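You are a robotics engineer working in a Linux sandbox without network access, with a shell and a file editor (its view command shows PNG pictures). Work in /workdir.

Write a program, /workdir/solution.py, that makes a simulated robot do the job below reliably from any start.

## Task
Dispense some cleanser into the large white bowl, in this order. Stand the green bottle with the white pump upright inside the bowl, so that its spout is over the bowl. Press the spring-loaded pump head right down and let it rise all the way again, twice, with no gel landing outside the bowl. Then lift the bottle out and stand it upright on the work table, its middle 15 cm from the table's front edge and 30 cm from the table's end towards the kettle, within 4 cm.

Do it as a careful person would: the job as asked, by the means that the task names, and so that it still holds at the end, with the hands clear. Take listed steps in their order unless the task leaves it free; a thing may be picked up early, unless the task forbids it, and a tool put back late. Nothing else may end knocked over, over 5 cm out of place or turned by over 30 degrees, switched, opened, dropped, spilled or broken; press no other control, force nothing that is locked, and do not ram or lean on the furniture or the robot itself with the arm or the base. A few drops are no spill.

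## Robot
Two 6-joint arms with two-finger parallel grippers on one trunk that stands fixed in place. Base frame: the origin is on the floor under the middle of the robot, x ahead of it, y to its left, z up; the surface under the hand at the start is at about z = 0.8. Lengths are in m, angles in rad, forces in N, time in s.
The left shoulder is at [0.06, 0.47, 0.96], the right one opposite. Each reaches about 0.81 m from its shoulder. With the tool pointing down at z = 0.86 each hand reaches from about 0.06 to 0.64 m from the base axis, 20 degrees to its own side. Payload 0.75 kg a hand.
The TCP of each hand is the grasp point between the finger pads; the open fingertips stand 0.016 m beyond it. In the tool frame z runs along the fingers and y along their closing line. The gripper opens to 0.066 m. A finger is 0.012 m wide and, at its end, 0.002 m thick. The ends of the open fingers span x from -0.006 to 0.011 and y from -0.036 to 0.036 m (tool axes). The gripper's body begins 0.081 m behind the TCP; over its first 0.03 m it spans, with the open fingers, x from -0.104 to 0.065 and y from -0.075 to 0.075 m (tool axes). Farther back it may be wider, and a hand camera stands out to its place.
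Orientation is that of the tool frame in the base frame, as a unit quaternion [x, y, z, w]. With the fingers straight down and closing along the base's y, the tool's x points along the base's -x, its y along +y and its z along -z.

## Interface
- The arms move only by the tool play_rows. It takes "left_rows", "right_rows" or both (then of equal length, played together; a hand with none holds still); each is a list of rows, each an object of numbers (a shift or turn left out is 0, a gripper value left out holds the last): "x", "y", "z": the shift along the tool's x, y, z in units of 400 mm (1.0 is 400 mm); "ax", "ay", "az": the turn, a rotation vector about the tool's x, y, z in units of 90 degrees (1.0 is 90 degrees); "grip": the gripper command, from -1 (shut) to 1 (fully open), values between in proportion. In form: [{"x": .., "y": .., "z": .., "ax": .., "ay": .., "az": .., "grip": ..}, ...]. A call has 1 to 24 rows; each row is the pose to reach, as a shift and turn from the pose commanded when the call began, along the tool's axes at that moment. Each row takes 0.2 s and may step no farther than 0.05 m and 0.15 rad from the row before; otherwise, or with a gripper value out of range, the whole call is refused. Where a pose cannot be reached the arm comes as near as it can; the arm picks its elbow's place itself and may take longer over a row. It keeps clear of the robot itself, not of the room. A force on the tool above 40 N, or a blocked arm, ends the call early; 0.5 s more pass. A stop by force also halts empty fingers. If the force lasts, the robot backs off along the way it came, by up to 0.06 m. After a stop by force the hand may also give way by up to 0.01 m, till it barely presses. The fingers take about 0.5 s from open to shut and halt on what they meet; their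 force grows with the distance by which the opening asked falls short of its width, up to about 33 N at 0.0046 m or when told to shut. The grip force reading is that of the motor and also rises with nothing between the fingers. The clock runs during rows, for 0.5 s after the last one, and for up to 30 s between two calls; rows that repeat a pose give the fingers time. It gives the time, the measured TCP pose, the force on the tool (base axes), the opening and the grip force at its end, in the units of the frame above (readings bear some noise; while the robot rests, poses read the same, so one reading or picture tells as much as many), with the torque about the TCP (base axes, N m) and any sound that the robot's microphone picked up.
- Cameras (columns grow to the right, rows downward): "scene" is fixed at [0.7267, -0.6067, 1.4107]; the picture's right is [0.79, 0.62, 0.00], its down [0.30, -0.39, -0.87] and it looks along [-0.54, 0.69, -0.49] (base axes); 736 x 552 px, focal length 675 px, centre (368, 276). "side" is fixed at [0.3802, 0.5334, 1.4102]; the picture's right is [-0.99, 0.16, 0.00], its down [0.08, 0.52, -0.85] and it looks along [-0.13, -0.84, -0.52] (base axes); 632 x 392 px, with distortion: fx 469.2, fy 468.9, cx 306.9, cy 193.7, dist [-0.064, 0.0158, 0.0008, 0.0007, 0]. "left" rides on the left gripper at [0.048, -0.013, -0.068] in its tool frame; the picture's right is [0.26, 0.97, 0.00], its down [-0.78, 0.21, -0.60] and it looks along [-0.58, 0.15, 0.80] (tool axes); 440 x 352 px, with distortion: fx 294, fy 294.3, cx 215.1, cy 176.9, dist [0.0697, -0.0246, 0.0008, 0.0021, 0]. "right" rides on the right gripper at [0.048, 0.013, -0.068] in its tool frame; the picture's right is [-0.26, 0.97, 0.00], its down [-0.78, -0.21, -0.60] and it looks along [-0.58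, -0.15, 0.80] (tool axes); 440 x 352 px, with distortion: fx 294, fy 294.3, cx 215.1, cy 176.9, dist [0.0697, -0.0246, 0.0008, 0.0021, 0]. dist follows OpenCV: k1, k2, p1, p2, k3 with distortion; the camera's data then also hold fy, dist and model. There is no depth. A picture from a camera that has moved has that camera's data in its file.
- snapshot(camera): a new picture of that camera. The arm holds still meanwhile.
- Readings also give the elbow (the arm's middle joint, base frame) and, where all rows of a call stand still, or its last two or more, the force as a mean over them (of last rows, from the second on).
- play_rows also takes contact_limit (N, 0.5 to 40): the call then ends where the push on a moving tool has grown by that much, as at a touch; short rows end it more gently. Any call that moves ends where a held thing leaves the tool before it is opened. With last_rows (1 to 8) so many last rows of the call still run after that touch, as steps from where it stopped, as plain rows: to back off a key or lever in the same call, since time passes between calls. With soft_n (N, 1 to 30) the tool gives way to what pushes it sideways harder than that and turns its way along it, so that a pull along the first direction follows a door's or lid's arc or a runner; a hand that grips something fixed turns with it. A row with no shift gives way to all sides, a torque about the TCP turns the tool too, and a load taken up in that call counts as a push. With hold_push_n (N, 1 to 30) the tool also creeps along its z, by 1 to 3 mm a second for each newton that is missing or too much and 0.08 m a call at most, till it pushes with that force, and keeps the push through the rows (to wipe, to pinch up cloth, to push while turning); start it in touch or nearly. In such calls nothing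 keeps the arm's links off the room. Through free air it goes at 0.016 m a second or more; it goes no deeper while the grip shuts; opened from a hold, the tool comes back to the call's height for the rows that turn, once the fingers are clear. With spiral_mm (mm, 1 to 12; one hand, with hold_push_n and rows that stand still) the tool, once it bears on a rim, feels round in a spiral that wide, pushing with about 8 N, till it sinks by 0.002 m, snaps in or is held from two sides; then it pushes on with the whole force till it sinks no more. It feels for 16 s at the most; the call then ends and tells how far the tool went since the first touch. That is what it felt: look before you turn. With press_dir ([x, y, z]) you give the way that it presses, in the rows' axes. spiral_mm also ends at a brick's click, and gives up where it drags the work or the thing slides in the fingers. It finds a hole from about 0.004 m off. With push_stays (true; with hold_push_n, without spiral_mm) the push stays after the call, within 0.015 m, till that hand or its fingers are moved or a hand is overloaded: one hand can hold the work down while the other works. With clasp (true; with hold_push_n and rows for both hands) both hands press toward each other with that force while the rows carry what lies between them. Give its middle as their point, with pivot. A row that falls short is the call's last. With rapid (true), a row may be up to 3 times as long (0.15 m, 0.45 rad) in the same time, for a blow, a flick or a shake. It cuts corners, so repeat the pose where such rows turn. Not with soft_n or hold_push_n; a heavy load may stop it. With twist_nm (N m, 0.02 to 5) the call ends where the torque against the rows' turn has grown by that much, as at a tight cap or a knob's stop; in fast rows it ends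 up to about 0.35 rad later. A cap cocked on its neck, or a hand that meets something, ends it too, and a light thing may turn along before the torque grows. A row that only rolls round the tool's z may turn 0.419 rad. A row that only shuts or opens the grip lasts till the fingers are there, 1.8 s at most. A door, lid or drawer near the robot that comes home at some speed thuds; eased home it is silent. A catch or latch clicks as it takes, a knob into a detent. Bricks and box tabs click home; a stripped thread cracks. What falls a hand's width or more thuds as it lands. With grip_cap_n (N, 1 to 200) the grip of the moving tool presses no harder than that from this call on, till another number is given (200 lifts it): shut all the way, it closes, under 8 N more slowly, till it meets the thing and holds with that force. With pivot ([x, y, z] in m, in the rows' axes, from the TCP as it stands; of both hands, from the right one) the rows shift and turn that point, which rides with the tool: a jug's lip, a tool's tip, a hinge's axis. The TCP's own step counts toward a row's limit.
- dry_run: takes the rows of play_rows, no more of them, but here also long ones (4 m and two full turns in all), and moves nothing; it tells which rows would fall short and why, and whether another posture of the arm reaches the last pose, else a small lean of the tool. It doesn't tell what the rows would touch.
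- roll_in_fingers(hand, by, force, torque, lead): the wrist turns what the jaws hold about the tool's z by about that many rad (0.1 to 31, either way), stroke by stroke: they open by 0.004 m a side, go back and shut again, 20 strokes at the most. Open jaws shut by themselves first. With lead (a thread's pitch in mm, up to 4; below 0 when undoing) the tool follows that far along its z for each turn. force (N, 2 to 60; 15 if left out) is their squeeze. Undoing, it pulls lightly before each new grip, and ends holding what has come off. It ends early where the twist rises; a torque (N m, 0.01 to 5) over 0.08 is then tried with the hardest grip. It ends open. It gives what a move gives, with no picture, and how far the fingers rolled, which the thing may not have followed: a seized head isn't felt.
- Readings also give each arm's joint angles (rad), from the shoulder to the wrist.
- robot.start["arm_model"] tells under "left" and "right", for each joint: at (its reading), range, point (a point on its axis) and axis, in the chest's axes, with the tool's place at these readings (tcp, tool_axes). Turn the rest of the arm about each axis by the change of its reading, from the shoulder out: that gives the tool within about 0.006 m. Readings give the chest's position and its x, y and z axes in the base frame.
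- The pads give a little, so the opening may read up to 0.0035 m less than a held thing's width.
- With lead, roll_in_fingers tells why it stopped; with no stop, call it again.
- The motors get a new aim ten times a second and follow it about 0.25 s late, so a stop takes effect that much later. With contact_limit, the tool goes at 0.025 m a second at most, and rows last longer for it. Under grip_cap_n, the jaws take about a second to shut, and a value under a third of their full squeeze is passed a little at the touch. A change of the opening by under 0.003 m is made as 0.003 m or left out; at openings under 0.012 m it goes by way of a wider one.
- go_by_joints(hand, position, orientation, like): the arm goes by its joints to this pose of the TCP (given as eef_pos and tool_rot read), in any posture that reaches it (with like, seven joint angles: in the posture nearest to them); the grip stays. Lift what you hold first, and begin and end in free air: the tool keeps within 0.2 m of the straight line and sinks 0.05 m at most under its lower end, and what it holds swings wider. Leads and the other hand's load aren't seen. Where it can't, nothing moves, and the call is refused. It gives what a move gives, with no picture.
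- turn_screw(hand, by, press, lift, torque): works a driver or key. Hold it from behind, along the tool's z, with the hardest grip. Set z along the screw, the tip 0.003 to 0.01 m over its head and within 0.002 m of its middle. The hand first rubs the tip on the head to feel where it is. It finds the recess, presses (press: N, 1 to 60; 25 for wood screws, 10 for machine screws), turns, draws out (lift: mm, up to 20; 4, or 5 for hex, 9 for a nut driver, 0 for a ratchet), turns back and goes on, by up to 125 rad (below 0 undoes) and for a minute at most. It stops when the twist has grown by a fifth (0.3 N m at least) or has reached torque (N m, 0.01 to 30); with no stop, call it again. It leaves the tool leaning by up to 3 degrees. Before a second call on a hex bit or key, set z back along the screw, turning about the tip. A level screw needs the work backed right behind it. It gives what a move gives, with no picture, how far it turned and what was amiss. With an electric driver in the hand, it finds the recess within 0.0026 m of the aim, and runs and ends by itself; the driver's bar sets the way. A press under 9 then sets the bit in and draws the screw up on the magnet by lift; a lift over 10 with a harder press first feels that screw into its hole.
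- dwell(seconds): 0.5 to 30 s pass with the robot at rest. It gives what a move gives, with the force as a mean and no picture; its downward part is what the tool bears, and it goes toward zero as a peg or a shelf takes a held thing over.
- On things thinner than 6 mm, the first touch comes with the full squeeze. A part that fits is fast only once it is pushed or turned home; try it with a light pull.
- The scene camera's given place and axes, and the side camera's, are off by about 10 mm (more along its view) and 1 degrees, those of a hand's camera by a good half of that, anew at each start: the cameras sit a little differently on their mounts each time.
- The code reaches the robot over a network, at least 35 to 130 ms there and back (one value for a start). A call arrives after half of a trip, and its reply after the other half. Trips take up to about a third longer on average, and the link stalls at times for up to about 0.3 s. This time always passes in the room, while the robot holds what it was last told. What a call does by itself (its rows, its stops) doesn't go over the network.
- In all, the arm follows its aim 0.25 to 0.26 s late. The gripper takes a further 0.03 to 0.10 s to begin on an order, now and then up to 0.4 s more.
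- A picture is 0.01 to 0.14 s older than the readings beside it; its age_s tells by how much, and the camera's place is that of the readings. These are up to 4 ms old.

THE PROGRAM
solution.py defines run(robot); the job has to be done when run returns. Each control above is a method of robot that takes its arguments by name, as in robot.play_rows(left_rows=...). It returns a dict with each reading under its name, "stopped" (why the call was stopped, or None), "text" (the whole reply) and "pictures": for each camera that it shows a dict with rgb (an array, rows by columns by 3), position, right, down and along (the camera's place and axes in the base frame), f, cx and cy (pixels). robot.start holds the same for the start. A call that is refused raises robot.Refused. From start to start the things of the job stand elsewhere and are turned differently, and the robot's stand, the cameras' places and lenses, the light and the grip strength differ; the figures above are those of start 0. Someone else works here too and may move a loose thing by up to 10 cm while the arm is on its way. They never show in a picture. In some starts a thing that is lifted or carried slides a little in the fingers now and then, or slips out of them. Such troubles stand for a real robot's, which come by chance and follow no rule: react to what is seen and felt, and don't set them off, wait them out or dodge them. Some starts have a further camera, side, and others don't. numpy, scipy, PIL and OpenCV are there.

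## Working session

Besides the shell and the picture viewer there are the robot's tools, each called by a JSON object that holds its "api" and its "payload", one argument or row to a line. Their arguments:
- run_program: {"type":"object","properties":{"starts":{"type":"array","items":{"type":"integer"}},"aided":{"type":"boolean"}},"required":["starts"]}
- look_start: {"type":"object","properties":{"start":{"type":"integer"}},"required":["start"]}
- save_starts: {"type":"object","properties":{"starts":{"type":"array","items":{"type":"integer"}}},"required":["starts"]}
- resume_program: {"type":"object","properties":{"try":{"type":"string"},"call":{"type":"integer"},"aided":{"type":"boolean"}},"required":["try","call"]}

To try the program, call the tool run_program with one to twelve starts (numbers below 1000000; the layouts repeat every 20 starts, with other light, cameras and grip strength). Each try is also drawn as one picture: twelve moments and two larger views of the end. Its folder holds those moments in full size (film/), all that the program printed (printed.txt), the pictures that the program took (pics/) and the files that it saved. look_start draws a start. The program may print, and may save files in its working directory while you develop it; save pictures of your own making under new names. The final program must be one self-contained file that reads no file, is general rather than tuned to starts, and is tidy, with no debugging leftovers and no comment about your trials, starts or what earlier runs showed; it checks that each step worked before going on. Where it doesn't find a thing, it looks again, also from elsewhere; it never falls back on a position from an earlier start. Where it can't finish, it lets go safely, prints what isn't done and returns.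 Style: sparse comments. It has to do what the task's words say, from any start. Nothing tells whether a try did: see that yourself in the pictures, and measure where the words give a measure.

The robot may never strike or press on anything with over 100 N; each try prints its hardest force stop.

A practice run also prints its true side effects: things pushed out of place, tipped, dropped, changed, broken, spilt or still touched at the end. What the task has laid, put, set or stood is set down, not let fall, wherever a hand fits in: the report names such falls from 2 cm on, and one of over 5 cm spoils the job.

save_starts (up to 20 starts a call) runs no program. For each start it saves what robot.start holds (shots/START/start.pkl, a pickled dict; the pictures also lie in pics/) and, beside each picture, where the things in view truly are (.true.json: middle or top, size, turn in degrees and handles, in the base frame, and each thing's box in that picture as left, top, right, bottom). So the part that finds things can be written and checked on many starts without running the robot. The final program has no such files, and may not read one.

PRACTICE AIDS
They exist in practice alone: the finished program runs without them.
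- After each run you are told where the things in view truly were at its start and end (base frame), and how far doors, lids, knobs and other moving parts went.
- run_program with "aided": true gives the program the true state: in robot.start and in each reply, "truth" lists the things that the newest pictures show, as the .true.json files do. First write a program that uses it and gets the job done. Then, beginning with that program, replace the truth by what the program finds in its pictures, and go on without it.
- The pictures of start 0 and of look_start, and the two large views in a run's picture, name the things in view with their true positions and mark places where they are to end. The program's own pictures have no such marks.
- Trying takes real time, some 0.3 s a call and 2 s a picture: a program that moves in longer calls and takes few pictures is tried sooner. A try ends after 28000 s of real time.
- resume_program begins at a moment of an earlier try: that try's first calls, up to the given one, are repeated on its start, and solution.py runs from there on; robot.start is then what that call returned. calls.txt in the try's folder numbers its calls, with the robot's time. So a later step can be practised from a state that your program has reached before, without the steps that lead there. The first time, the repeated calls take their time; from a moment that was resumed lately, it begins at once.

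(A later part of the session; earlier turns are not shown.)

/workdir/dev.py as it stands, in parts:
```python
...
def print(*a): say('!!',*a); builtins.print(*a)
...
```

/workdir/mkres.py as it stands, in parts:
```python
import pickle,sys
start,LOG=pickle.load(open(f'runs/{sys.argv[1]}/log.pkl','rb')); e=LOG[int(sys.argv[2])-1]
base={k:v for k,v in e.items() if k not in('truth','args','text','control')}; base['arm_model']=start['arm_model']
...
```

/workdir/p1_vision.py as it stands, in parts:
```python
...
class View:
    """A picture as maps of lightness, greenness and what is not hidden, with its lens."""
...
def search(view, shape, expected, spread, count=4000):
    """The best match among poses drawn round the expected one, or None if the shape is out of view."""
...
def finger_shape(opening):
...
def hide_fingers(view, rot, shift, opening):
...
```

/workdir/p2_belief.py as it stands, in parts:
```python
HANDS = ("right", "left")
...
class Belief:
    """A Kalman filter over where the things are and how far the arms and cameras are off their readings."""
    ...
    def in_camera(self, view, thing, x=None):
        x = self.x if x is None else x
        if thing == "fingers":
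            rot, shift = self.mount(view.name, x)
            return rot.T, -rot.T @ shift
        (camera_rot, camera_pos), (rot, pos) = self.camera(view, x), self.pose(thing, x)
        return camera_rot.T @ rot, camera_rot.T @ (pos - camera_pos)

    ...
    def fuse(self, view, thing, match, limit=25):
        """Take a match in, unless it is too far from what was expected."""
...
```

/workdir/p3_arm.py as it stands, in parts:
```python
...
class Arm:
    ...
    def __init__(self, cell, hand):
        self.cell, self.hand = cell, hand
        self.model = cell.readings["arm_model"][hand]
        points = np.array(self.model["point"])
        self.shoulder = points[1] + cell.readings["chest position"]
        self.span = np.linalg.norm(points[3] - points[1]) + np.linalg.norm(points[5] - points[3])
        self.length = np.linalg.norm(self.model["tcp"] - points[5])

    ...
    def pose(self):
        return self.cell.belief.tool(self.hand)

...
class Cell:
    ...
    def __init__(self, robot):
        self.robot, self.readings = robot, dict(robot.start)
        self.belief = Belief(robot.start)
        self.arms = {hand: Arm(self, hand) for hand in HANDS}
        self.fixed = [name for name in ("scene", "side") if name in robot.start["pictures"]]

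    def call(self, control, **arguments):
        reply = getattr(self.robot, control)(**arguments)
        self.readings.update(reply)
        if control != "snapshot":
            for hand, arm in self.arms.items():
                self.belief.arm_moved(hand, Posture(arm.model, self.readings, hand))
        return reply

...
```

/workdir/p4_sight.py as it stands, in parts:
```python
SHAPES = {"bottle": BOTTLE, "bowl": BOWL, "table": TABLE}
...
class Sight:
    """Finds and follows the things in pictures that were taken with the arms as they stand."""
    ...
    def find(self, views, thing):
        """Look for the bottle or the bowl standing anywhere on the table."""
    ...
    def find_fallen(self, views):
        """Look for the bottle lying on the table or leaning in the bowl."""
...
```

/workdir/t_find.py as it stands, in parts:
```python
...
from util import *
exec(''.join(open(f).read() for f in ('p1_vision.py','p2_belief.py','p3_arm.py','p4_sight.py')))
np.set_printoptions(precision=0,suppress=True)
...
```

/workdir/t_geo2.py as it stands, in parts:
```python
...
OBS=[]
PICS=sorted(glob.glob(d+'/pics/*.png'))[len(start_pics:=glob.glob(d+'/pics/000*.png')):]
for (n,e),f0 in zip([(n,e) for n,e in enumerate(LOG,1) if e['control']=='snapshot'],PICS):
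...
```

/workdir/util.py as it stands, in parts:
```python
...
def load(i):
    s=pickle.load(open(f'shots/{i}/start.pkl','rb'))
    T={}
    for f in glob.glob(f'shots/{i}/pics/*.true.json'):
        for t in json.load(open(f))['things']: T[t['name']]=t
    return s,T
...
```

```bash
cd /workdir && cat > t_fall.py <<'E'
import sys,time,pickle,glob,json
exec(''.join(open(f).read() for f in ('p1_vision.py','p2_belief.py','p3_arm.py','p4_sight.py')))
np.set_printoptions(precision=2,suppress=True)
d=sys.argv[1]; first=int(sys.argv[2])
start,LOG=pickle.load(open(d+'/log.pkl','rb'))
def pic(f):
    c=json.load(open(f[:-3]+'json')); c['rgb']=cv2.imread(f)[:,:,::-1].copy(); return c
allp=sorted(glob.glob(d+'/pics/*.png')); snaps=[n for n,e in enumerate(LOG,1) if e['control']=='snapshot']
files=dict(zip(snaps,allp[-len(snaps):]))
ns=[n for n in range(first,first+4) if n in files]; e=dict(LOG[ns[-1]-1]); e['arm_model']=start['arm_model']
e['pictures']={LOG[n-1]['args']['camera']:pic(files[n]) for n in ns}
b=Belief(e); S=Sight(b); V=[View(n,p) for n,p in e['pictures'].items()]
for v in V:
    if v.name in HANDS:
        b.fuse(v,'fingers',b.search(v,'fingers',finger_shape(b.postures[v.name].opening))); hide_fingers(v,*b.in_camera(v,'fingers'),b.postures[v.name].opening)
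print(S.find(V,'bowl'))
_s=Sight.see; _r=Belief.reset
def see(self,v,t,*a):
    m=b.search(v,t,SHAPES[t]); r=_s(self,v,t,*a); print(v.name,f'{m.quality:.2f}/{m.visible:.2f}={r:.2f}' if m else None,end=' '); return r
def reset(self,n,m,s): print('\n',np.array(m),end=' '); _r(self,n,m,s)
Sight.see=see; Belief.reset=reset
t=time.time(); print('\n',S.find_fallen(V),b.pose('bottle')[1],b.pose('bottle')[0][:,2],time.time()-t)
E
python3 t_fall.py runs/018_start32 3 | head -9; python3 t_fall.py runs/018_start32 9 | head -9
```

```text
True

 [ 0.57 -0.15 -0.1   0.41  1.52] side 0.29/1.00=0.00 left 0.27/1.00=0.00 scene 0.19/1.00=0.00 right 0.20/1.00=0.00 
 [ 0.58 -0.13 -0.1   0.79  1.36] side 0.28/1.00=0.00 left 0.29/1.00=0.00 scene 0.20/1.00=0.00 right 0.28/1.00=0.00 
 [ 0.6  -0.15 -0.1  -0.41 -1.52] left 0.27/1.00=0.00 side 0.26/1.00=0.00 right 0.25/1.00=0.00 scene 0.34/0.48=0.00 
 [ 0.57 -0.14 -0.1   0.    1.57] side 0.28/1.00=0.00 left 0.24/1.00=0.00 scene 0.18/1.00=0.00 right 0.20/1.00=0.00 
 [ 0.54  0.09 -0.1   1.52 -0.41] scene 0.46/1.00=0.00 right 0.37/0.86=0.00 left 0.34/1.00=0.00 side 0.21/0.39=0.00 
 [ 0.55 -0.15 -0.1  -0.79 -1.36] left 0.28/1.00=0.00 side 0.30/1.00=0.00 right 0.22/1.00=0.00 scene 0.16/0.61=0.00 
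 [ 0.52 -0.18 -0.01  0.    0.87] right 0.25/1.00=0.00 scene 0.17/0.92=0.00 left 0.17/1.00=0.00 side 0.26/1.00=0.00 
True

 [ 0.57 -0.13 -0.1   0.79  1.36] side 0.32/1.00=0.00 left 0.26/1.00=0.00 scene 0.17/1.00=0.00 right 0.27/0.96=0.00 
 [ 0.54 -0.15 -0.1  -0.79 -1.36] side 0.27/1.00=0.00 left 0.24/1.00=0.00 right 0.15/1.00=0.00 scene 0.27/0.49=0.00 
 [ 0.52 -0.12 -0.1  -0.41 -1.52] left 0.29/1.00=0.00 side 0.31/1.00=0.00 right 0.18/1.00=0.00 scene 0.16/1.00=0.00 
 [ 0.57 -0.14 -0.1   0.    1.57] side 0.32/1.00=0.00 right 0.21/0.85=0.00 left 0.27/0.81=0.00 scene 0.16/1.00=0.00 
 [ 0.57 -0.19 -0.1  -1.36  0.79] side 0.30/1.00=0.00 right 0.22/1.00=0.00 scene 0.35/0.51=0.00 left 0.27/0.70=0.00 
 [ 0.55 -0.17 -0.1   0.41  1.52] side 0.26/1.00=0.00 left 0.22/0.78=0.00 scene 0.19/1.00=0.00 right 0.27/0.84=0.00 
 [ 0.52 -0.18 -0.01  0.    0.87] right 0.20/1.00=0.00 scene 0.16/1.00=0.00 left 0.23/0.80=0.00 side 0.20/1.00=0.00 
```

```bash
cd /workdir && ls && wc -l p*.py dev.py res.py && cat p1_vision.py
```

```text
X0.pkl
a.txt
b.txt
base_exp.py
cal.pkl
dev.py
dev.txt
e1.py
e2.py
e3.py
e4.py
e5.py
fing.pkl
mk.sh
mkres.py
p1_vision.py
p2_belief.py
p3_arm.py
p4_sight.py
p5_job.py
pics
res.py
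runs
shots
solution.py
start0
t_bowl.py
t_cal.py
t_crop.py
t_err.py
t_err2.py
t_fall.py
t_find.py
t_fing.py
t_fing2.py
t_fing3.py
t_geo.py
t_geo2.py
t_geo3.py
t_j.py
t_list.py
t_log.py
t_mont.py
t_mont2.py
t_prof.py
t_prof2.py
t_seen.py
t_sp.py
t_still.py
t_sum.py
t_z.py
util.py
v
vis0.py
  302 p1_vision.py
  156 p2_belief.py
  141 p3_arm.py
   86 p4_sight.py
  417 p5_job.py
   62 dev.py
   11 res.py
 1175 total
"""Stand the pump bottle in the bowl, pump twice, and stand it at its place on the table."""
from itertools import product

import cv2
import numpy as np
from scipy.spatial.transform import Rotation

DEG = np.pi / 180
UP = np.array([0.0, 0.0, 1.0])
YAWS = np.arange(0, 360, 3) * DEG
GREEN, WHITE, ANY, DARK, TINT = range(5)

# Profiles from foot to top: radius, height, and the look of the edge from there on.
BOTTLE_PROFILE = np.array([
    [0, 0, GREEN], [0.0333, 0, GREEN], [0.036, 0.0044, GREEN], [0.036, 0.1066, GREEN], [0.0345, 0.111, GREEN],
    [0.016, 0.13, GREEN], [0.016, 0.142, GREEN], [0.005, 0.14201, ANY], [0.005, 0.1702, ANY],
    [0.0152, 0.17021, ANY], [0.0152, 0.1825, ANY], [0.0123, 0.186, ANY], [0, 0.18601, ANY]])
BOWL_PROFILE = np.array([
    [0, 0, ANY], [0.044, 0, ANY], [0.06, 0.012, ANY], [0.0685, 0.0215, ANY], [0.0735, 0.03, ANY],
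    [0.0794, 0.046, ANY],
    [0.0842, 0.066, WHITE], [0, 0.06601, WHITE]])


def turn(vector):
    return cv2.Rodrigues(np.asarray(vector, float))[0]


def turn_of(matrix):
    return Rotation.from_matrix(matrix).as_rotvec()


def heading(angle):
    return np.stack([np.cos(angle), np.sin(angle), 0 * angle], -1)


def wrap(angle):
    return (angle + np.pi) % (2 * np.pi) - np.pi


def unit(v):
    return v / (np.linalg.norm(v, axis=-1, keepdims=True) + 1e-12)


def jacobian(function, x, step=1e-5):
    base = function(x)
    return np.stack([(function(x + step * e) - base) / step for e in np.eye(len(x))], -1)


class View:
    """A picture as maps of lightness, greenness and what is not hidden, with its lens."""

    def __init__(self, name, picture):
        self.name = name
        self.pos = np.array(picture["position"], float)
        axes = np.stack([picture["right"], picture["down"], picture["along"]], 1)
        self.rot = Rotation.from_matrix(axes).as_matrix()
        self.f = np.array([picture["f"], picture.get("fy") or picture["f"]])
        self.centre = np.array([picture["cx"], picture["cy"]]) - 0.5
        self.dist = np.zeros(5) if picture.get("dist") is None else np.array(picture["dist"], float)
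        self.rgb = np.asarray(picture["rgb"])
        r, g, b = np.moveaxis(cv2.GaussianBlur(self.rgb.astype(np.float32), (0, 0), 0.6), 2, 0)
        light = (r + g + b) / 3
        self.maps = np.dstack([light / 255, (g - 0.7 * r - 0.3 * b) / (light + 40), np.ones_like(light)])
        self.hide(np.pad(np.zeros_like(light[2:-2, 2:-2]), 2, constant_values=1))

    def hide(self, mask):
        self.maps[mask > 0, 2] = 0
        self.blurred = {0: self.maps}

    def pixels(self, points):
        z = np.maximum(points[..., 2], 1e-3)
        x, y = np.clip(points[..., 0] / z, -1.5, 1.5), np.clip(points[..., 1] / z, -1.5, 1.5)
        k1, k2, p1, p2, k3 = self.dist
        r2 = x * x + y * y
        gain = 1 + r2 * (k1 + r2 * (k2 + r2 * k3))
        u = x * gain + 2 * p1 * x * y + p2 * (r2 + 2 * x * x)
        v = y * gain + 2 * p2 * x * y + p1 * (r2 + 2 * y * y)
        return np.stack([u, v], -1) * self.f + self.centre

    def sample(self, px, blur=0):
        if blur not in self.blurred:
            self.blurred[blur] = cv2.GaussianBlur(self.maps, (0, 0), blur)
        flat = px.reshape(-1, px.shape[-2], 2).astype(np.float32)
        values = cv2.remap(self.blurred[blur], flat, None, cv2.INTER_LINEAR, borderMode=cv2.BORDER_REPLICATE)
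        return values.reshape(*px.shape[:-1], 3)


def contrast(inner, outer, kind):
    """How much the change from inner to outer looks like an edge of that kind; 1 is a clear one."""
    light, green = (inner[..., 0] - outer[..., 0]) / 0.05, (inner[..., 1] - outer[..., 1]) / 0.025
    score = np.select([kind == GREEN, kind == WHITE, kind == DARK, kind == TINT],
                      [green + 0.35 * np.minimum(abs(light), 3), np.maximum(light, -0.3 * light) - 0.6 * green,
                       -light / 2, 1.6 * green + 0.15 * np.minimum(abs(light), 2)], np.hypot(light, green))
    return score * (np.minimum(inner[..., 2], outer[..., 2]) > 0.9)


class Lathe:
    """A solid of revolution about z."""

    def __init__(self, profile, middle):
        self.profile, self.middle = profile, np.array([0, 0, middle])

    def outline(self, eye, spacing):
        """Points of the silhouette seen from eye, with tangents, outward normals and kinds."""
        r, z, kinds = self.profile.T
        d, bearing = np.hypot(eye[0], eye[1]), np.arctan2(eye[1], eye[0])
        dr, dz = np.diff(r), np.diff(z)
        length = np.hypot(dr, dz)
        nr, nz = dz / length, -dr / length
        limit = nr * r[:-1] + nz * (z[:-1] - eye[2])
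        rows = []
        for i in range(len(length)):
            if abs(limit[i]) < abs(nr[i] * d):
                n = int(max(1, length[i] / spacing))
                s = (np.arange(n) + 0.5) / n
                for a in np.arccos(limit[i] / (nr[i] * d)) * np.array([-1, 1]):
                    rows.append((r[i] + s * dr[i], z[i] + s * dz[i], a, nr[i], nz[i], 0, kinds[i]))
            if i and nr[i - 1] * nz[i] > nz[i - 1] * nr[i]:
                a = np.linspace(-np.pi, np.pi, int(max(8, 2 * np.pi * r[i] / spacing)), endpoint=False)
                a = a[(nr[i - 1] * d * np.cos(a) - limit[i - 1]) * (nr[i] * d * np.cos(a) - limit[i]) < 0]
                rows.append((r[i], z[i], a, nr[i - 1] + nr[i], nz[i - 1] + nz[i], 1, kinds[i]))
        pr, pz, a, mr, mz, ring, kind = np.hstack([np.broadcast_arrays(*row) for row in rows])
        c, s = np.cos(a + bearing), np.sin(a + bearing)
        points = np.stack([pr * c, pr * s, pz], 1)
        tangents = np.where(ring[:, None] > 0, np.stack([-s, c, 0 * c], 1), np.stack([-mz * c, -mz * s, mr], 1))
        ray = points[:, None] + unit(eye - points)[:, None] * np.arange(0.003, 0.2, 0.004)[:, None]
        wall = np.interp(ray[..., 2], z, r, left=0, right=0)
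        seen = (np.hypot(ray[..., 0], ray[..., 1]) > wall - 0.0005).all(1)
        return points[seen], tangents[seen], np.stack([mr * c, mr * s, mz], 1)[seen], kind[seen]


class Lines:
    """Straight edges, each as (start, end, outward direction, number of points, kind)."""

    def __init__(self, edges, middle):
        self.middle = np.array(middle, float)
        parts = [(np.linspace(a, b, n), [unit(np.subtract(b, a))] * n, [out] * n, [kind] * n)
                 for a, b, out, n, kind in edges]
        self.parts = [np.concatenate(column) for column in zip(*parts)]

    def outline(self, eye, spacing):
        return self.parts


def seen_outline(view, shape, rot, shift, spacing):
    """The outline in the camera's frame: points, their outward directions across the line of sight, kinds."""
    distance = np.linalg.norm(rot @ shape.middle + shift)
    points, tangents, normals, kinds = shape.outline(-rot.T @ shift, spacing * distance / view.f[0])
    points = points @ rot.T + shift
    across = unit(np.cross(points, tangents @ rot.T))
    return points, across * np.where(np.sum(across * (normals @ rot.T), 1) < 0, -1, 1)[:, None], kinds


def find_edges(view, px, normals, kinds, reach):
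    """For each outline point the offset to the likeliest edge along its normal, and that edge's weight."""
    steps = np.arange(-np.ceil(reach) - 2, np.ceil(reach) + 2.1, 0.5)
    line = px[:, None] + normals[:, None] * steps[:, None]
    side = (normals[:, ::-1] * [1, -1])[:, None]
    values = sum(view.sample(line + k * side) for k in (-1, 0, 1)) / 3
    score = contrast(values[:, :-6], values[:, 6:], kinds[:, None])
    before, at, after, steps = score[:, :-2], score[:, 1:-1], score[:, 2:], steps[4:-4]
    worth = np.sqrt(np.maximum(at, 0)) * (at >= np.maximum(before, after)) * np.exp(-0.5 * (steps / reach) ** 2)
    best = np.arange(len(px)), worth.argmax(1)
    a, b, c = before[best], at[best], after[best]
    offsets = steps[best[1]] + 0.25 * np.clip((a - c) / np.minimum(a - 2 * b + c, -1e-6), -1, 1)
    return offsets, np.clip(b - 0.4, 0, 1) * (worth[best] > 0) * (np.minimum(a, c) != 0)


class Match:
    """A shape's pose in a camera's frame, fitted to the picture's edges from a guess."""

    def __init__(self, view, shape, expected, spread, guess, reaches):
        self.shape = shape
        self.rot = turn(guess[3:]) @ expected[0]
        self.middle = expected[0] @ shape.middle + expected[1] + guess[:3]
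        prior = np.linalg.inv(spread)
        for reach in reaches:
            points, across, kinds = seen_outline(view, shape, self.rot, self.middle - self.rot @ shape.middle, 3)
            self.px = view.pixels(points)
            slope = jacobian(lambda d: view.pixels(points + d[:3] + np.cross(d[3:], points - self.middle)), np.zeros(6))
            tangents = unit(view.pixels(points + 1e-4 * np.cross(across, unit(points))) - self.px)
            normals = tangents[:, ::-1] * [1, -1]
            normals *= np.sign(np.sum(normals * (view.pixels(points + 1e-4 * across) - self.px), 1))[:, None]
            offsets, weights = find_edges(view, self.px, normals, kinds, reach)
            rows, step = np.einsum("ni,nij->nj", normals, slope), np.zeros(6)
            for scale in reach * np.array([1, 0.5, 0.3, 0.3]):
                w = weights / (1 + ((offsets - rows @ step) / scale) ** 2) ** 2 / (reach / 1.5) ** 2
                self.information = rows.T @ (rows * w[:, None])
                step = np.linalg.solve(self.information + prior, rows.T @ (w * offsets) + prior @ self.gap(*expected))
            self.middle, self.rot = self.middle + step[:3], turn(step[3:]) @ self.rot
        visible = view.sample(self.px[None])[0, :, 2] > 0.9
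        self.hits = weights * (abs(offsets - rows @ step) < 1.2)
        self.visible = visible.mean()
        self.quality = self.hits.sum() / max(visible.sum(), 20)
        self.surprise = self.gap(*expected) @ prior @ self.gap(*expected)
        self.merit = self.quality * self.visible ** 0.5 - 0.005 * self.surprise

    def gap(self, rot, shift):
        return np.r_[rot @ self.shape.middle + shift - self.middle, turn_of(rot @ self.rot.T)]


def search(view, shape, expected, spread, count=4000):
    """The best match among poses drawn round the expected one, or None if the shape is out of view."""
    random = np.random.default_rng(0)
    points, across, kinds = seen_outline(view, shape, *expected, 3)
    middle = expected[0] @ shape.middle + expected[1]
    if not len(points) or (middle[2] < 0.01 and isinstance(shape, Lathe)):
        return None
    pick = np.linspace(0, len(points) - 1, 64).astype(int)
    points, across, kinds = points[pick], across[pick], kinds[pick]
    pixel = np.linalg.norm(points, axis=1, keepdims=True) / view.f[0]
    effect = np.hstack([across, np.cross(points - middle, across)]) / pixel
    prior = np.linalg.inv(spread)

    def scores(guesses, width):
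        sides = []
        for side in (points - width * pixel * across, points + width * pixel * across):
            moved = side + guesses[:, None, :3] + np.cross(guesses[:, None, 3:], side - middle)
            sides.append(view.sample(view.pixels(moved), width / 3))
        fit = np.clip(contrast(*sides, kinds), -1, 2).mean(1)
        return fit - 0.005 * np.einsum("ni,ij,nj->n", guesses, prior, guesses)

    guesses = random.standard_normal((count, 6)) @ np.linalg.cholesky(spread).T
    guesses = guesses[np.argsort(-scores(guesses, 6))]
    seeds = []
    while len(seeds) < 6 and len(guesses):
        seeds.append(guesses[0])
        guesses = guesses[np.std((guesses - guesses[0]) @ effect.T, axis=1) > 6]
    seeds = np.array(seeds)
    for width in (5, 4, 3):
        jitter = np.linalg.cholesky(np.linalg.inv(prior + effect.T @ effect / len(effect) / (0.5 * width) ** 2))
        guesses = seeds[:, None] + random.standard_normal((1, 150, 6)) @ jitter.T
        best = scores(guesses.reshape(-1, 6), width).reshape(len(seeds), -1).argmax(1)
        seeds = guesses[np.arange(len(seeds)), best]
    return max((Match(view, shape, expected, spread, seed, (6, 5, 4, 3, 2, 2)) for seed in seeds), key=lambda m: m.merit)


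def scan(view, shape, rot, pos, places, tilt):
    """How well the tilted shape fits the picture at each place of a grid, for a camera at (rot, pos)."""
    fit = np.zeros(places.shape[:2], np.float32)
    for i in range(0, fit.shape[0], 10):
        for j in range(0, fit.shape[1], 10):
            shifts = (places[i:i + 10, j:j + 10] - pos) @ rot
            centre = shifts.mean((0, 1))
            middle = centre + rot.T @ tilt @ shape.middle
            if middle[2] > 0.12 and (abs(middle[:2]) < middle[2] * view.centre / view.f + 0.15).all():
                points, across, kinds = seen_outline(view, shape, rot.T @ tilt, centre, 5)
                points = points + (shifts - centre)[:, :, None]
                sides = [view.sample(view.pixels(points + side * across), 2) for side in (-0.008, 0.008)]
                fit[i:i + 10, j:j + 10] = np.clip(contrast(*sides, kinds), -1, 2).mean(-1)
    return fit


def spout_votes(view, match):
    """Evidence for each of YAWS as the spout's direction: its white bar, and the label that lies under it."""
    foot = match.middle - match.rot @ match.shape.middle
    ways, axis = heading(YAWS) @ match.rot.T, match.rot[:, 2]
    head = foot + 0.1755 * axis
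    bar = head + ways[:, None] * np.linspace(0.02, 0.056, 13)[:, None]
    across = unit(np.cross(ways[:, None], bar)) * (0.0036 + 2.5 * np.linalg.norm(head) / view.f[0])
    middle, left, right = (view.sample(view.pixels(bar + side * across)) / [0.05, 0.025, 1] for side in (0, 1, -1))
    ridge = np.sqrt(np.clip(np.sum(((middle - left) * (middle - right))[..., :2], -1), 0, 4))
    clear = np.linalg.norm(np.cross(unit(bar), head), axis=-1) > 0.019
    clear &= np.minimum(middle, np.minimum(left, right))[..., 2] > 0.9
    votes = np.mean((ridge - 0.6) * clear, 1)

    wall = view.sample(view.pixels(foot + 0.036 * ways[:, None] + np.outer([0.099, 0.08, 0.07, 0.06, 0.05], axis)))
    green, label = wall[:, 0, 1], np.median(wall[:, 1:, 1], 1)
    facing = (ways @ unit(-foot - 0.06 * axis) > 0.35) & (wall[..., 2].min(1) > 0.9)
    whiter = np.clip((green - label) / 0.04 - 0.7, -0.7, 0.7) * facing
    return votes + (abs(wrap(YAWS[:, None] - YAWS)) < 64 * DEG) @ whiter / 15


def finger_edges(opening):
    """Per finger, in the tool's frame: the tip's two corners and the directions of the edges that lead back."""
    for side in (-1, 1):
        y = side * opening / 2
        yield (np.array([0.0069, y + side * 0.0022, 0.0164]), np.array([0.21, side * 0.409, -1]),
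               np.array([-0.0029, y, 0.0164]), np.array([-0.347, side * 0.0927, -1]))


def finger_shape(opening):
    edges = []
    for near, near_back, far, far_back in finger_edges(opening):
        edges += [(near + 0.002 * near_back, near + 0.03 * near_back, [1, 0, 0], 24, DARK),
                  (far + 0.002 * far_back, far + 0.04 * far_back, [-1, 0, 0], 24, DARK),
                  (far + [0.0015, 0, 0], far + [0.0083, 0, 0], [0, 0, 1], 12, DARK)]
    return Lines(edges, [0, 0, 0.01])


def hide_fingers(view, rot, shift, opening):
    mask = np.zeros(view.maps.shape[:2], np.uint8)
    for near, near_back, far, far_back in finger_edges(opening):
        back = np.linspace(0, 0.07, 15)[:, None]
        corners = np.vstack([near + back * near_back, far + back * far_back, far + [0.0098, 0, 0]])
        cv2.fillConvexPoly(mask, cv2.convexHull(view.pixels(corners @ rot.T + shift).astype(np.int32)), 1)
    view.hide(cv2.dilate(mask, np.ones((7, 7), np.uint8)))


BOTTLE, BOWL = Lathe(BOTTLE_PROFILE, 0.12), Lathe(BOWL_PROFILE, 0.066)
TABLE = Lines([([0, -0.01, 0], [0, -0.25, 0], [-1, 0, 0], 50, TINT),
               ([0.01, 0, 0], [0.2, 0, 0], [0, 1, 0], 50, TINT)], [0, 0, 0])
```

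```bash
cd /workdir && cat p2_belief.py p3_arm.py
```

```text
HANDS = ("right", "left")
NECK = 0.139


class Posture:
    """A hand's pose as read, with the axes of its joints."""

    def __init__(self, model, readings, hand):
        self.pos = np.array(readings[hand + "_eef_pos"], float)
        self.rot = Rotation.from_quat(readings[hand + "_tool_rot"]).as_matrix()
        self.opening = readings[hand + "_opening"]
        self.joints = np.array(readings[hand + "_joint angles"])
        rot, shift, axes, points = np.eye(3), np.zeros(3), [], []
        for axis, point, at, angle in zip(np.array(model["axis"]), np.array(model["point"]), model["at"], self.joints):
            if axis.any():
                axes.append(rot @ axis)
                points.append(rot @ point + shift)
                step = turn(axis * (angle - at))
                rot, shift = rot @ step, shift + rot @ (point - step @ point)
        self.axes, self.points = np.array(axes), np.array(points) - (rot @ model["tcp"] + shift)

    def bent(self, offsets):
        """The pose with the joints turned on by these offsets."""
        rot, shift = np.eye(3), np.zeros(3)
        for axis, point, offset in zip(self.axes, self.points, offsets):
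            step = turn(axis * offset)
            rot, shift = rot @ step, shift + rot @ (point - step @ point)
        return rot @ self.rot, self.pos + shift


class Belief:
    """A Kalman filter over where the things are and how far the arms and cameras are off their readings."""

    JOINTS = np.array([1.1, 0.5, 0.5, 3.0, 1.4, 3.5]) * DEG
    SLOP = np.array([0.0012] * 3 + [0.3 * DEG] * 3)

    def __init__(self, start):
        blocks = {"height": ([0.8], [0.003]),
                  "table": ([0.3, 0.43, 0], [0.06, 0.08, 2 * DEG]),
                  "bowl": ([0.42, -0.15, 0], [0.12, 0.2, 0.0005]),
                  "bottle": ([0.48, 0, 0, 0, 0], [0.12, 0.2, 0.0005, 0.002, 0.002])}
        for camera in ("scene", "side"):
            blocks[camera] = np.zeros(6), [0.01] * 3 + [0.8 * DEG] * 3
        self.mounts, self.postures, self.holder = {}, {}, None
        for hand in HANDS:
            blocks[hand + " mount"] = np.zeros(6), [0.005] * 3 + [0.45 * DEG] * 3
            blocks[hand + " joints"] = np.zeros(6), self.JOINTS
            blocks[hand + " slop"] = np.zeros(6), self.SLOP
            view, posture = View(hand, start["pictures"][hand]), Posture(start["arm_model"][hand], start, hand)
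            self.mounts[hand] = posture.rot.T @ view.rot, posture.rot.T @ (view.pos - posture.pos)
            self.postures[hand] = posture
        ends = np.cumsum([len(mean) for mean, _ in blocks.values()])
        self.at = {name: np.arange(end - len(blocks[name][0]), end) for name, end in zip(blocks, ends)}
        self.x = np.concatenate([mean for mean, _ in blocks.values()])
        self.cov = np.diag(np.concatenate([sigma for _, sigma in blocks.values()]) ** 2)

    def loosen(self, name, sigma):
        self.cov[self.at[name], self.at[name]] += np.square(sigma)

    def reset(self, name, mean, sigma):
        self.x[self.at[name]] = mean
        self.cov[self.at[name]] = self.cov[:, self.at[name]] = 0
        self.loosen(name, sigma)

    def arm_moved(self, hand, posture):
        before, self.postures[hand] = self.postures[hand], posture
        distance = np.linalg.norm(posture.pos - before.pos) + 0.15 * np.linalg.norm(turn_of(posture.rot @ before.rot.T))
        keep, slop = np.exp(-distance / 0.15), self.at[hand + " slop"]
        self.x[slop] *= keep
        self.cov[slop] *= keep
        self.cov[:, slop] *= keep
        self.loosen(hand + " slop", self.SLOP * np.sqrt(1 - keep ** 2))

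    def tool(self, hand, x=None):
        """The hand's true pose."""
        x = self.x if x is None else x
        (rot, pos), slop = self.postures[hand].bent(x[self.at[hand + " joints"]]), x[self.at[hand + " slop"]]
        return turn(slop[3:]) @ rot, pos + slop[:3]

    def mount(self, hand, x):
        error, (rot, shift) = x[self.at[hand + " mount"]], self.mounts[hand]
        return turn(error[3:]) @ rot, shift + error[:3]

    def camera(self, view, x):
        if view.name not in HANDS:
            error = x[self.at[view.name]]
            return turn(error[3:]) @ view.rot, view.pos + error[:3]
        (tool_rot, tool_pos), (rot, shift) = self.tool(view.name, x), self.mount(view.name, x)
        return tool_rot @ rot, tool_pos + tool_rot @ shift

    def pose(self, thing, x=None):
        """A thing's turn and the place of its foot. A held bottle is counted from the hand and swings at its neck."""
        x = self.x if x is None else x
        v, top = x[self.at[thing]], UP * x[self.at["height"]]
        if thing == "table":
            return turn(UP * v[2]), top + [v[0], v[1], 0]
        if thing == "bowl":
            return np.eye(3), top + v
        rot, neck = turn([v[3], v[4], 0]), top + v[:3] + UP * NECK
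        if self.holder:
            tool_rot, tool_pos = self.tool(self.holder, x)
            rot, neck = tool_rot @ self.hold.T @ rot, tool_pos + tool_rot @ self.hold.T @ v[:3]
        return rot, neck - NECK * rot[:, 2]

    def take(self, hand):
        (rot, foot), (tool_rot, tool_pos) = self.pose("bottle"), self.tool(hand)
        self.holder, self.hold = hand, rot.T @ tool_rot
        self.reset("bottle", np.r_[rot.T @ (foot - tool_pos) + NECK * UP, 0, 0], [0.002] * 3 + [1.5 * DEG] * 2)

    def let_go(self):
        rot, foot = self.pose("bottle")
        self.holder = None
        self.reset("bottle", np.r_[foot[:2], foot[2] - self.x[self.at["height"]], 0, 0], [0.004] * 3 + [1 * DEG] * 2)

    def in_camera(self, view, thing, x=None):
        x = self.x if x is None else x
        if thing == "fingers":
            rot, shift = self.mount(view.name, x)
            return rot.T, -rot.T @ shift
        (camera_rot, camera_pos), (rot, pos) = self.camera(view, x), self.pose(thing, x)
        return camera_rot.T @ rot, camera_rot.T @ (pos - camera_pos)

    def spread(self, view, thing, shape):
        first = self.in_camera(view, thing)[0]

        def place(x):
            rot, shift = self.in_camera(view, thing, x)
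            return np.r_[rot @ shape.middle + shift, turn_of(rot @ first.T)]

        slope = jacobian(place, self.x)
        return slope @ self.cov @ slope.T

    def search(self, view, thing, shape, count=3000):
        spread = 2 * self.spread(view, thing, shape) + np.diag(np.square([0.002] * 3 + [0.5 * DEG] * 3))
        return search(view, shape, self.in_camera(view, thing), spread, count)

    def fuse(self, view, thing, match, limit=25):
        """Take a match in, unless it is too far from what was expected."""
        information = match.information / max(1, match.hits.sum() / 12)
        flaw = np.diag(np.square([0.0004] * 3 + [0.25 * DEG] * 3))
        information = np.linalg.solve(np.eye(6) + information @ flaw, information)
        x = self.x
        for _ in range(3):
            slope = jacobian(lambda y: match.gap(*self.in_camera(view, thing, y)), x)
            gap = match.gap(*self.in_camera(view, thing, x)) + slope @ (self.x - x)
            weight = np.linalg.solve(np.eye(6) + information @ slope @ self.cov @ slope.T, information)
            gain = self.cov @ slope.T @ weight
            x = self.x - gain @ gap
        match.misfit = gap @ weight @ gap
        if match.misfit > limit:
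            return False
        cov = self.cov - gain @ slope @ self.cov
        self.x, self.cov = x, (cov + cov.T) / 2
        return True


LEVEL = np.array([[0.0, 0, 1], [0, 1, 0], [-1, 0, 0]])


class Trouble(Exception):
    pass


def level(pitch, swing=0.0):
    """The attitude that is pitched down and swung about the vertical, with the closing line level."""
    return Rotation.from_euler("XY", [-swing, pitch]).as_euler("YXZ") * [1, -1, 1]


class Arm:
    """One arm. Its attitude is (pitch down, swing to the left, roll), counted from the line shoulder - hand."""

    def __init__(self, cell, hand):
        self.cell, self.hand = cell, hand
        self.model = cell.readings["arm_model"][hand]
        points = np.array(self.model["point"])
        self.shoulder = points[1] + cell.readings["chest position"]
        self.span = np.linalg.norm(points[3] - points[1]) + np.linalg.norm(points[5] - points[3])
        self.length = np.linalg.norm(self.model["tcp"] - points[5])

    def posture(self):
        return self.cell.belief.postures[self.hand]

    def pose(self):
        return self.cell.belief.tool(self.hand)

    def push(self):
        return self.cell.readings[self.hand + "_contact_force"][2]

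    def bearing(self, pos):
        return np.arctan2(pos[1] - self.shoulder[1], pos[0] - self.shoulder[0])

    def radius(self, pos):
        return np.linalg.norm((pos - self.shoulder)[:2])

    def rotation(self, pos, attitude):
        pitch, swing, roll = attitude
        return turn(UP * self.bearing(pos)) @ LEVEL @ Rotation.from_euler("YXZ", [pitch, -swing, roll]).as_matrix()

    def attitude(self, pos, rot):
        return Rotation.from_matrix(LEVEL.T @ turn(-UP * self.bearing(pos)) @ rot).as_euler("YXZ") * [1, -1, 1]

    def reaches(self, pos, attitude):
        wrist = pos - self.length * self.rotation(pos, attitude)[:, 2] - self.shoulder
        return np.linalg.norm(wrist) < self.span - 0.004 and np.linalg.norm(wrist[:2]) > 0.08

    def play(self, poses, **options):
        """Play poses as steps from the pose as read, so that the arm's present lag is carried along."""
        rot, pos, bend = self.posture().rot, self.posture().pos, self.posture().joints[5]
        for first in range(0, len(poses), 24):
            rows = []
            for next_rot, next_pos in poses[first:first + 24]:
                values = np.r_[rot.T @ (next_pos - pos) / 0.4, turn_of(rot.T @ next_rot) / (np.pi / 2)]
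                rows.append(dict(zip(("x", "y", "z", "ax", "ay", "az"), values.tolist())))
            reply = self.cell.call("play_rows", **{self.hand + "_rows": rows}, **options)
            rot, pos = next_rot, next_pos
            if reply["stopped"]:
                break
        if bend * self.posture().joints[5] < 0:
            self.cell.call("dwell", seconds=1.5)  # the hand sways once the wrist has passed through straight
        return reply["stopped"]

    def step(self, target, attitude, pace=0.028, **options):
        """One eased, straight move towards a true pose; gives why it was stopped, if it was."""
        now, (true_rot, true_pos) = self.posture(), self.pose()
        error = turn_of(now.rot.T @ true_rot)
        end = target - (true_pos - now.pos)
        begin = self.attitude(now.pos, now.rot)
        change = wrap(np.array(attitude) - [error[1], 0, error[2]] - begin)
        turning = np.linalg.norm(change) + abs(wrap(self.bearing(end) - self.bearing(now.pos)))
        count = int(max(np.linalg.norm(end - now.pos) / pace, turning / 0.08)) + 2
        poses = []
        for share in (1 - np.cos(np.linspace(0, np.pi, count + 1)[1:])) / 2:
            pos = now.pos + share * (end - now.pos)
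            poses.append((self.rotation(pos, begin + share * change), pos))
        return self.play(poses, **options)

    def move(self, target, attitude, within=0.02, pace=0.028):
        """Go to a true pose, correcting for the joints' lag, and pushing on a little where they stick."""
        error, extra = target - self.pose()[1], 0.0
        for attempt in range(10):
            if self.step(target + extra * unit(error), attitude, pace) or self.push() > 26:
                raise Trouble(f"the {self.hand} hand was stopped")
            before, error = np.linalg.norm(error), target - self.pose()[1]
            if np.linalg.norm(error) < within + 0.0002 * attempt:
                return
            extra = 0.002 if attempt and np.linalg.norm(error) > 0.75 * before else 0.0
        if np.linalg.norm(error) > within + 0.005:
            raise Trouble(f"the {self.hand} hand fell {np.linalg.norm(error):.3f} m short")

    def shift(self, by):
        """Shift the hand's aim without turning it; gives how far the hand rose."""
        before = self.posture()
        shares = np.linspace(0, 1, int(np.linalg.norm(by) / 0.015) + 2)[1:]
        self.play([(before.rot, before.pos + share * by) for share in shares])
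        return self.posture().pos[2] - before.pos[2]

    def rise(self, height):
        """Take up the joints' friction until the hand has risen; it then won't sag when it draws back."""
        risen = 0.0
        for _ in range(10):
            risen += self.shift(UP * max(height - risen, 0.007))
            if risen > 0.7 * height:
                return

    def grip(self, opening, rows=2):
        value = float(np.clip(2 * opening / 0.066 - 1, -1, 1))
        self.cell.call("play_rows", **{self.hand + "_rows": [{"grip": value}] * rows})
        return self.posture().opening


class Cell:
    """The robot, its latest readings and what it believes."""

    def __init__(self, robot):
        self.robot, self.readings = robot, dict(robot.start)
        self.belief = Belief(robot.start)
        self.arms = {hand: Arm(self, hand) for hand in HANDS}
        self.fixed = [name for name in ("scene", "side") if name in robot.start["pictures"]]

    def call(self, control, **arguments):
        reply = getattr(self.robot, control)(**arguments)
        self.readings.update(reply)
        if control != "snapshot":
            for hand, arm in self.arms.items():
                self.belief.arm_moved(hand, Posture(arm.model, self.readings, hand))
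        return reply

    def look(self, name):
        view = View(name, self.call("snapshot", camera=name)["pictures"][name])
        if name in HANDS:
            posture, (rot, shift) = self.arms[name].posture(), self.belief.mounts[name]
            posture.rot = view.rot @ rot.T
            posture.pos = view.pos - posture.rot @ shift
            hide_fingers(view, *self.belief.in_camera(view, "fingers"), posture.opening)
        return view
```

```bash
cd /workdir && cat p4_sight.py
```

```text
SHAPES = {"bottle": BOTTLE, "bowl": BOWL, "table": TABLE}
GRID = np.dstack(np.meshgrid(np.arange(0.2, 0.795, 0.01), np.arange(-0.55, 0.445, 0.01), indexing="ij"))
NEARBY = np.dstack([*np.mgrid[-2:3, -2:3] * 0.01, np.zeros((5, 5))])
BOWL_FLOOR, BOWL_RIM, BOTTLE_RADIUS = 0.007, 0.066, 0.036


def peak(fit):
    return GRID[np.unravel_index(fit.argmax(), fit.shape)]


class Sight:
    """Finds and follows the things in pictures that were taken with the arms as they stand."""

    def __init__(self, belief):
        self.belief = belief
        self.votes = np.zeros(len(YAWS))

    def spout(self):
        return YAWS[np.argmax(self.votes + 0.5 * (np.roll(self.votes, 1) + np.roll(self.votes, -1)))]

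    def see(self, view, thing, quality=0.45, visible=0.2):
        """Look for a thing where it is expected. Gives how sure the sighting is, 0 for none."""
        match = self.belief.search(view, thing, SHAPES[thing])
        if not match or match.quality < quality or match.visible < visible or not self.belief.fuse(view, thing, match):
            return 0
        if thing == "bottle" and not self.belief.holder:
            self.votes = self.votes + spout_votes(view, match)
        return (match.quality - 0.3) * match.visible

    def choose(self, views, thing, guesses, least=0.4, visible=0.2):
        """Keep the guess, a mean and a spread of the thing's state, that the pictures bear out best, if any."""
        belief = self.belief
        before = best = least, belief.x, belief.cov, self.votes
        for mean, sigma in guesses:
            belief.x, belief.cov, self.votes = before[1].copy(), before[2].copy(), before[3] * (thing != "bottle")
            belief.reset(thing, mean, sigma)
            tilt, foot = belief.pose(thing)
            fits = [scan(view, SHAPES[thing], *belief.camera(view, belief.x), foot + NEARBY, tilt) for view in views]
            sureness = sum(self.see(views[i], thing, 0.5, visible) for i in np.argsort(-np.max(fits, (1, 2))))
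            if sureness > best[0]:
                best = sureness, belief.x, belief.cov, self.votes
        belief.x, belief.cov, self.votes = best[1:]
        return best is not before

    def scans(self, views, thing, offset=(0, 0, 0), tilt=np.eye(3)):
        """How well the thing fits at each place of the grid: in all the pictures together, and in each."""
        belief = self.belief
        places = np.dstack([GRID, np.full(GRID.shape[:2], belief.x[belief.at["height"]])]) + offset
        fits = [scan(view, SHAPES[thing], *belief.camera(view, belief.x), places, tilt) for view in views]
        return sum(cv2.dilate(fit, np.ones((5, 5))) + 0.3 * fit for fit in fits), fits

    def find(self, views, thing):
        """Look for the bottle or the bowl standing anywhere on the table."""
        together, fits = self.scans(views, thing)
        places = []
        for fit in [together] * 3 + fits:
            for place in places if fit is together else []:
                fit = np.where(np.linalg.norm(GRID - place, axis=2) < 0.04, 0, fit)
            if fit.max() > 0.25 and all(np.linalg.norm(peak(fit) - place) > 0.03 for place in places):
                places.append(peak(fit))
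        guesses = []
        for place in places:
            if thing == "bowl":
                guesses.append(([*place, 0], [0.015, 0.015, 0.0005]))
            elif np.linalg.norm(place - self.belief.pose("bowl")[1][:2]) < 0.04:
                guesses.append(([*place, BOWL_FLOOR, 0, 0], [0.015, 0.015, 0.003, 0.03, 0.03]))
            else:
                guesses.append(([*place, 0, 0, 0], [0.015, 0.015, 0.0005, 0.002, 0.002]))
        return self.choose(views, thing, guesses)

    def find_fallen(self, views):
        """Look for the bottle lying on the table or leaning in the bowl."""
        lying, leaning = [], []
        for way in heading(np.radians(np.arange(0, 360, 15))):
            tilt = np.cross(UP, way) * np.pi / 2
            fit = self.scans(views, "bottle", BOTTLE_RADIUS * UP - 0.07 * way, turn(tilt))[0]
            neck = peak(fit) + (NECK - 0.07) * way[:2]
            lying.append((fit.max(), [*neck, BOTTLE_RADIUS - NECK, *tilt[:2]]))
        for way in heading(np.radians(np.arange(0, 360, 30))):
            neck = self.belief.pose("bowl")[1] * [1, 1, 0] + 0.075 * way + (0.125 - NECK) * UP
            leaning.append([*neck, *(np.cross(UP, way)[:2] * 50 * DEG)])
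        lying = [(mean, [0.015, 0.015, 0.004, 0.12, 0.12]) for _, mean in sorted(lying, reverse=True)[:6]]
        leaning = [(mean, [0.018, 0.018, 0.012, 0.2, 0.2]) for mean in leaning]
        return self.choose(views, "bottle", lying, 0.5) or self.choose(views, "bottle", leaning, 0.5)
```

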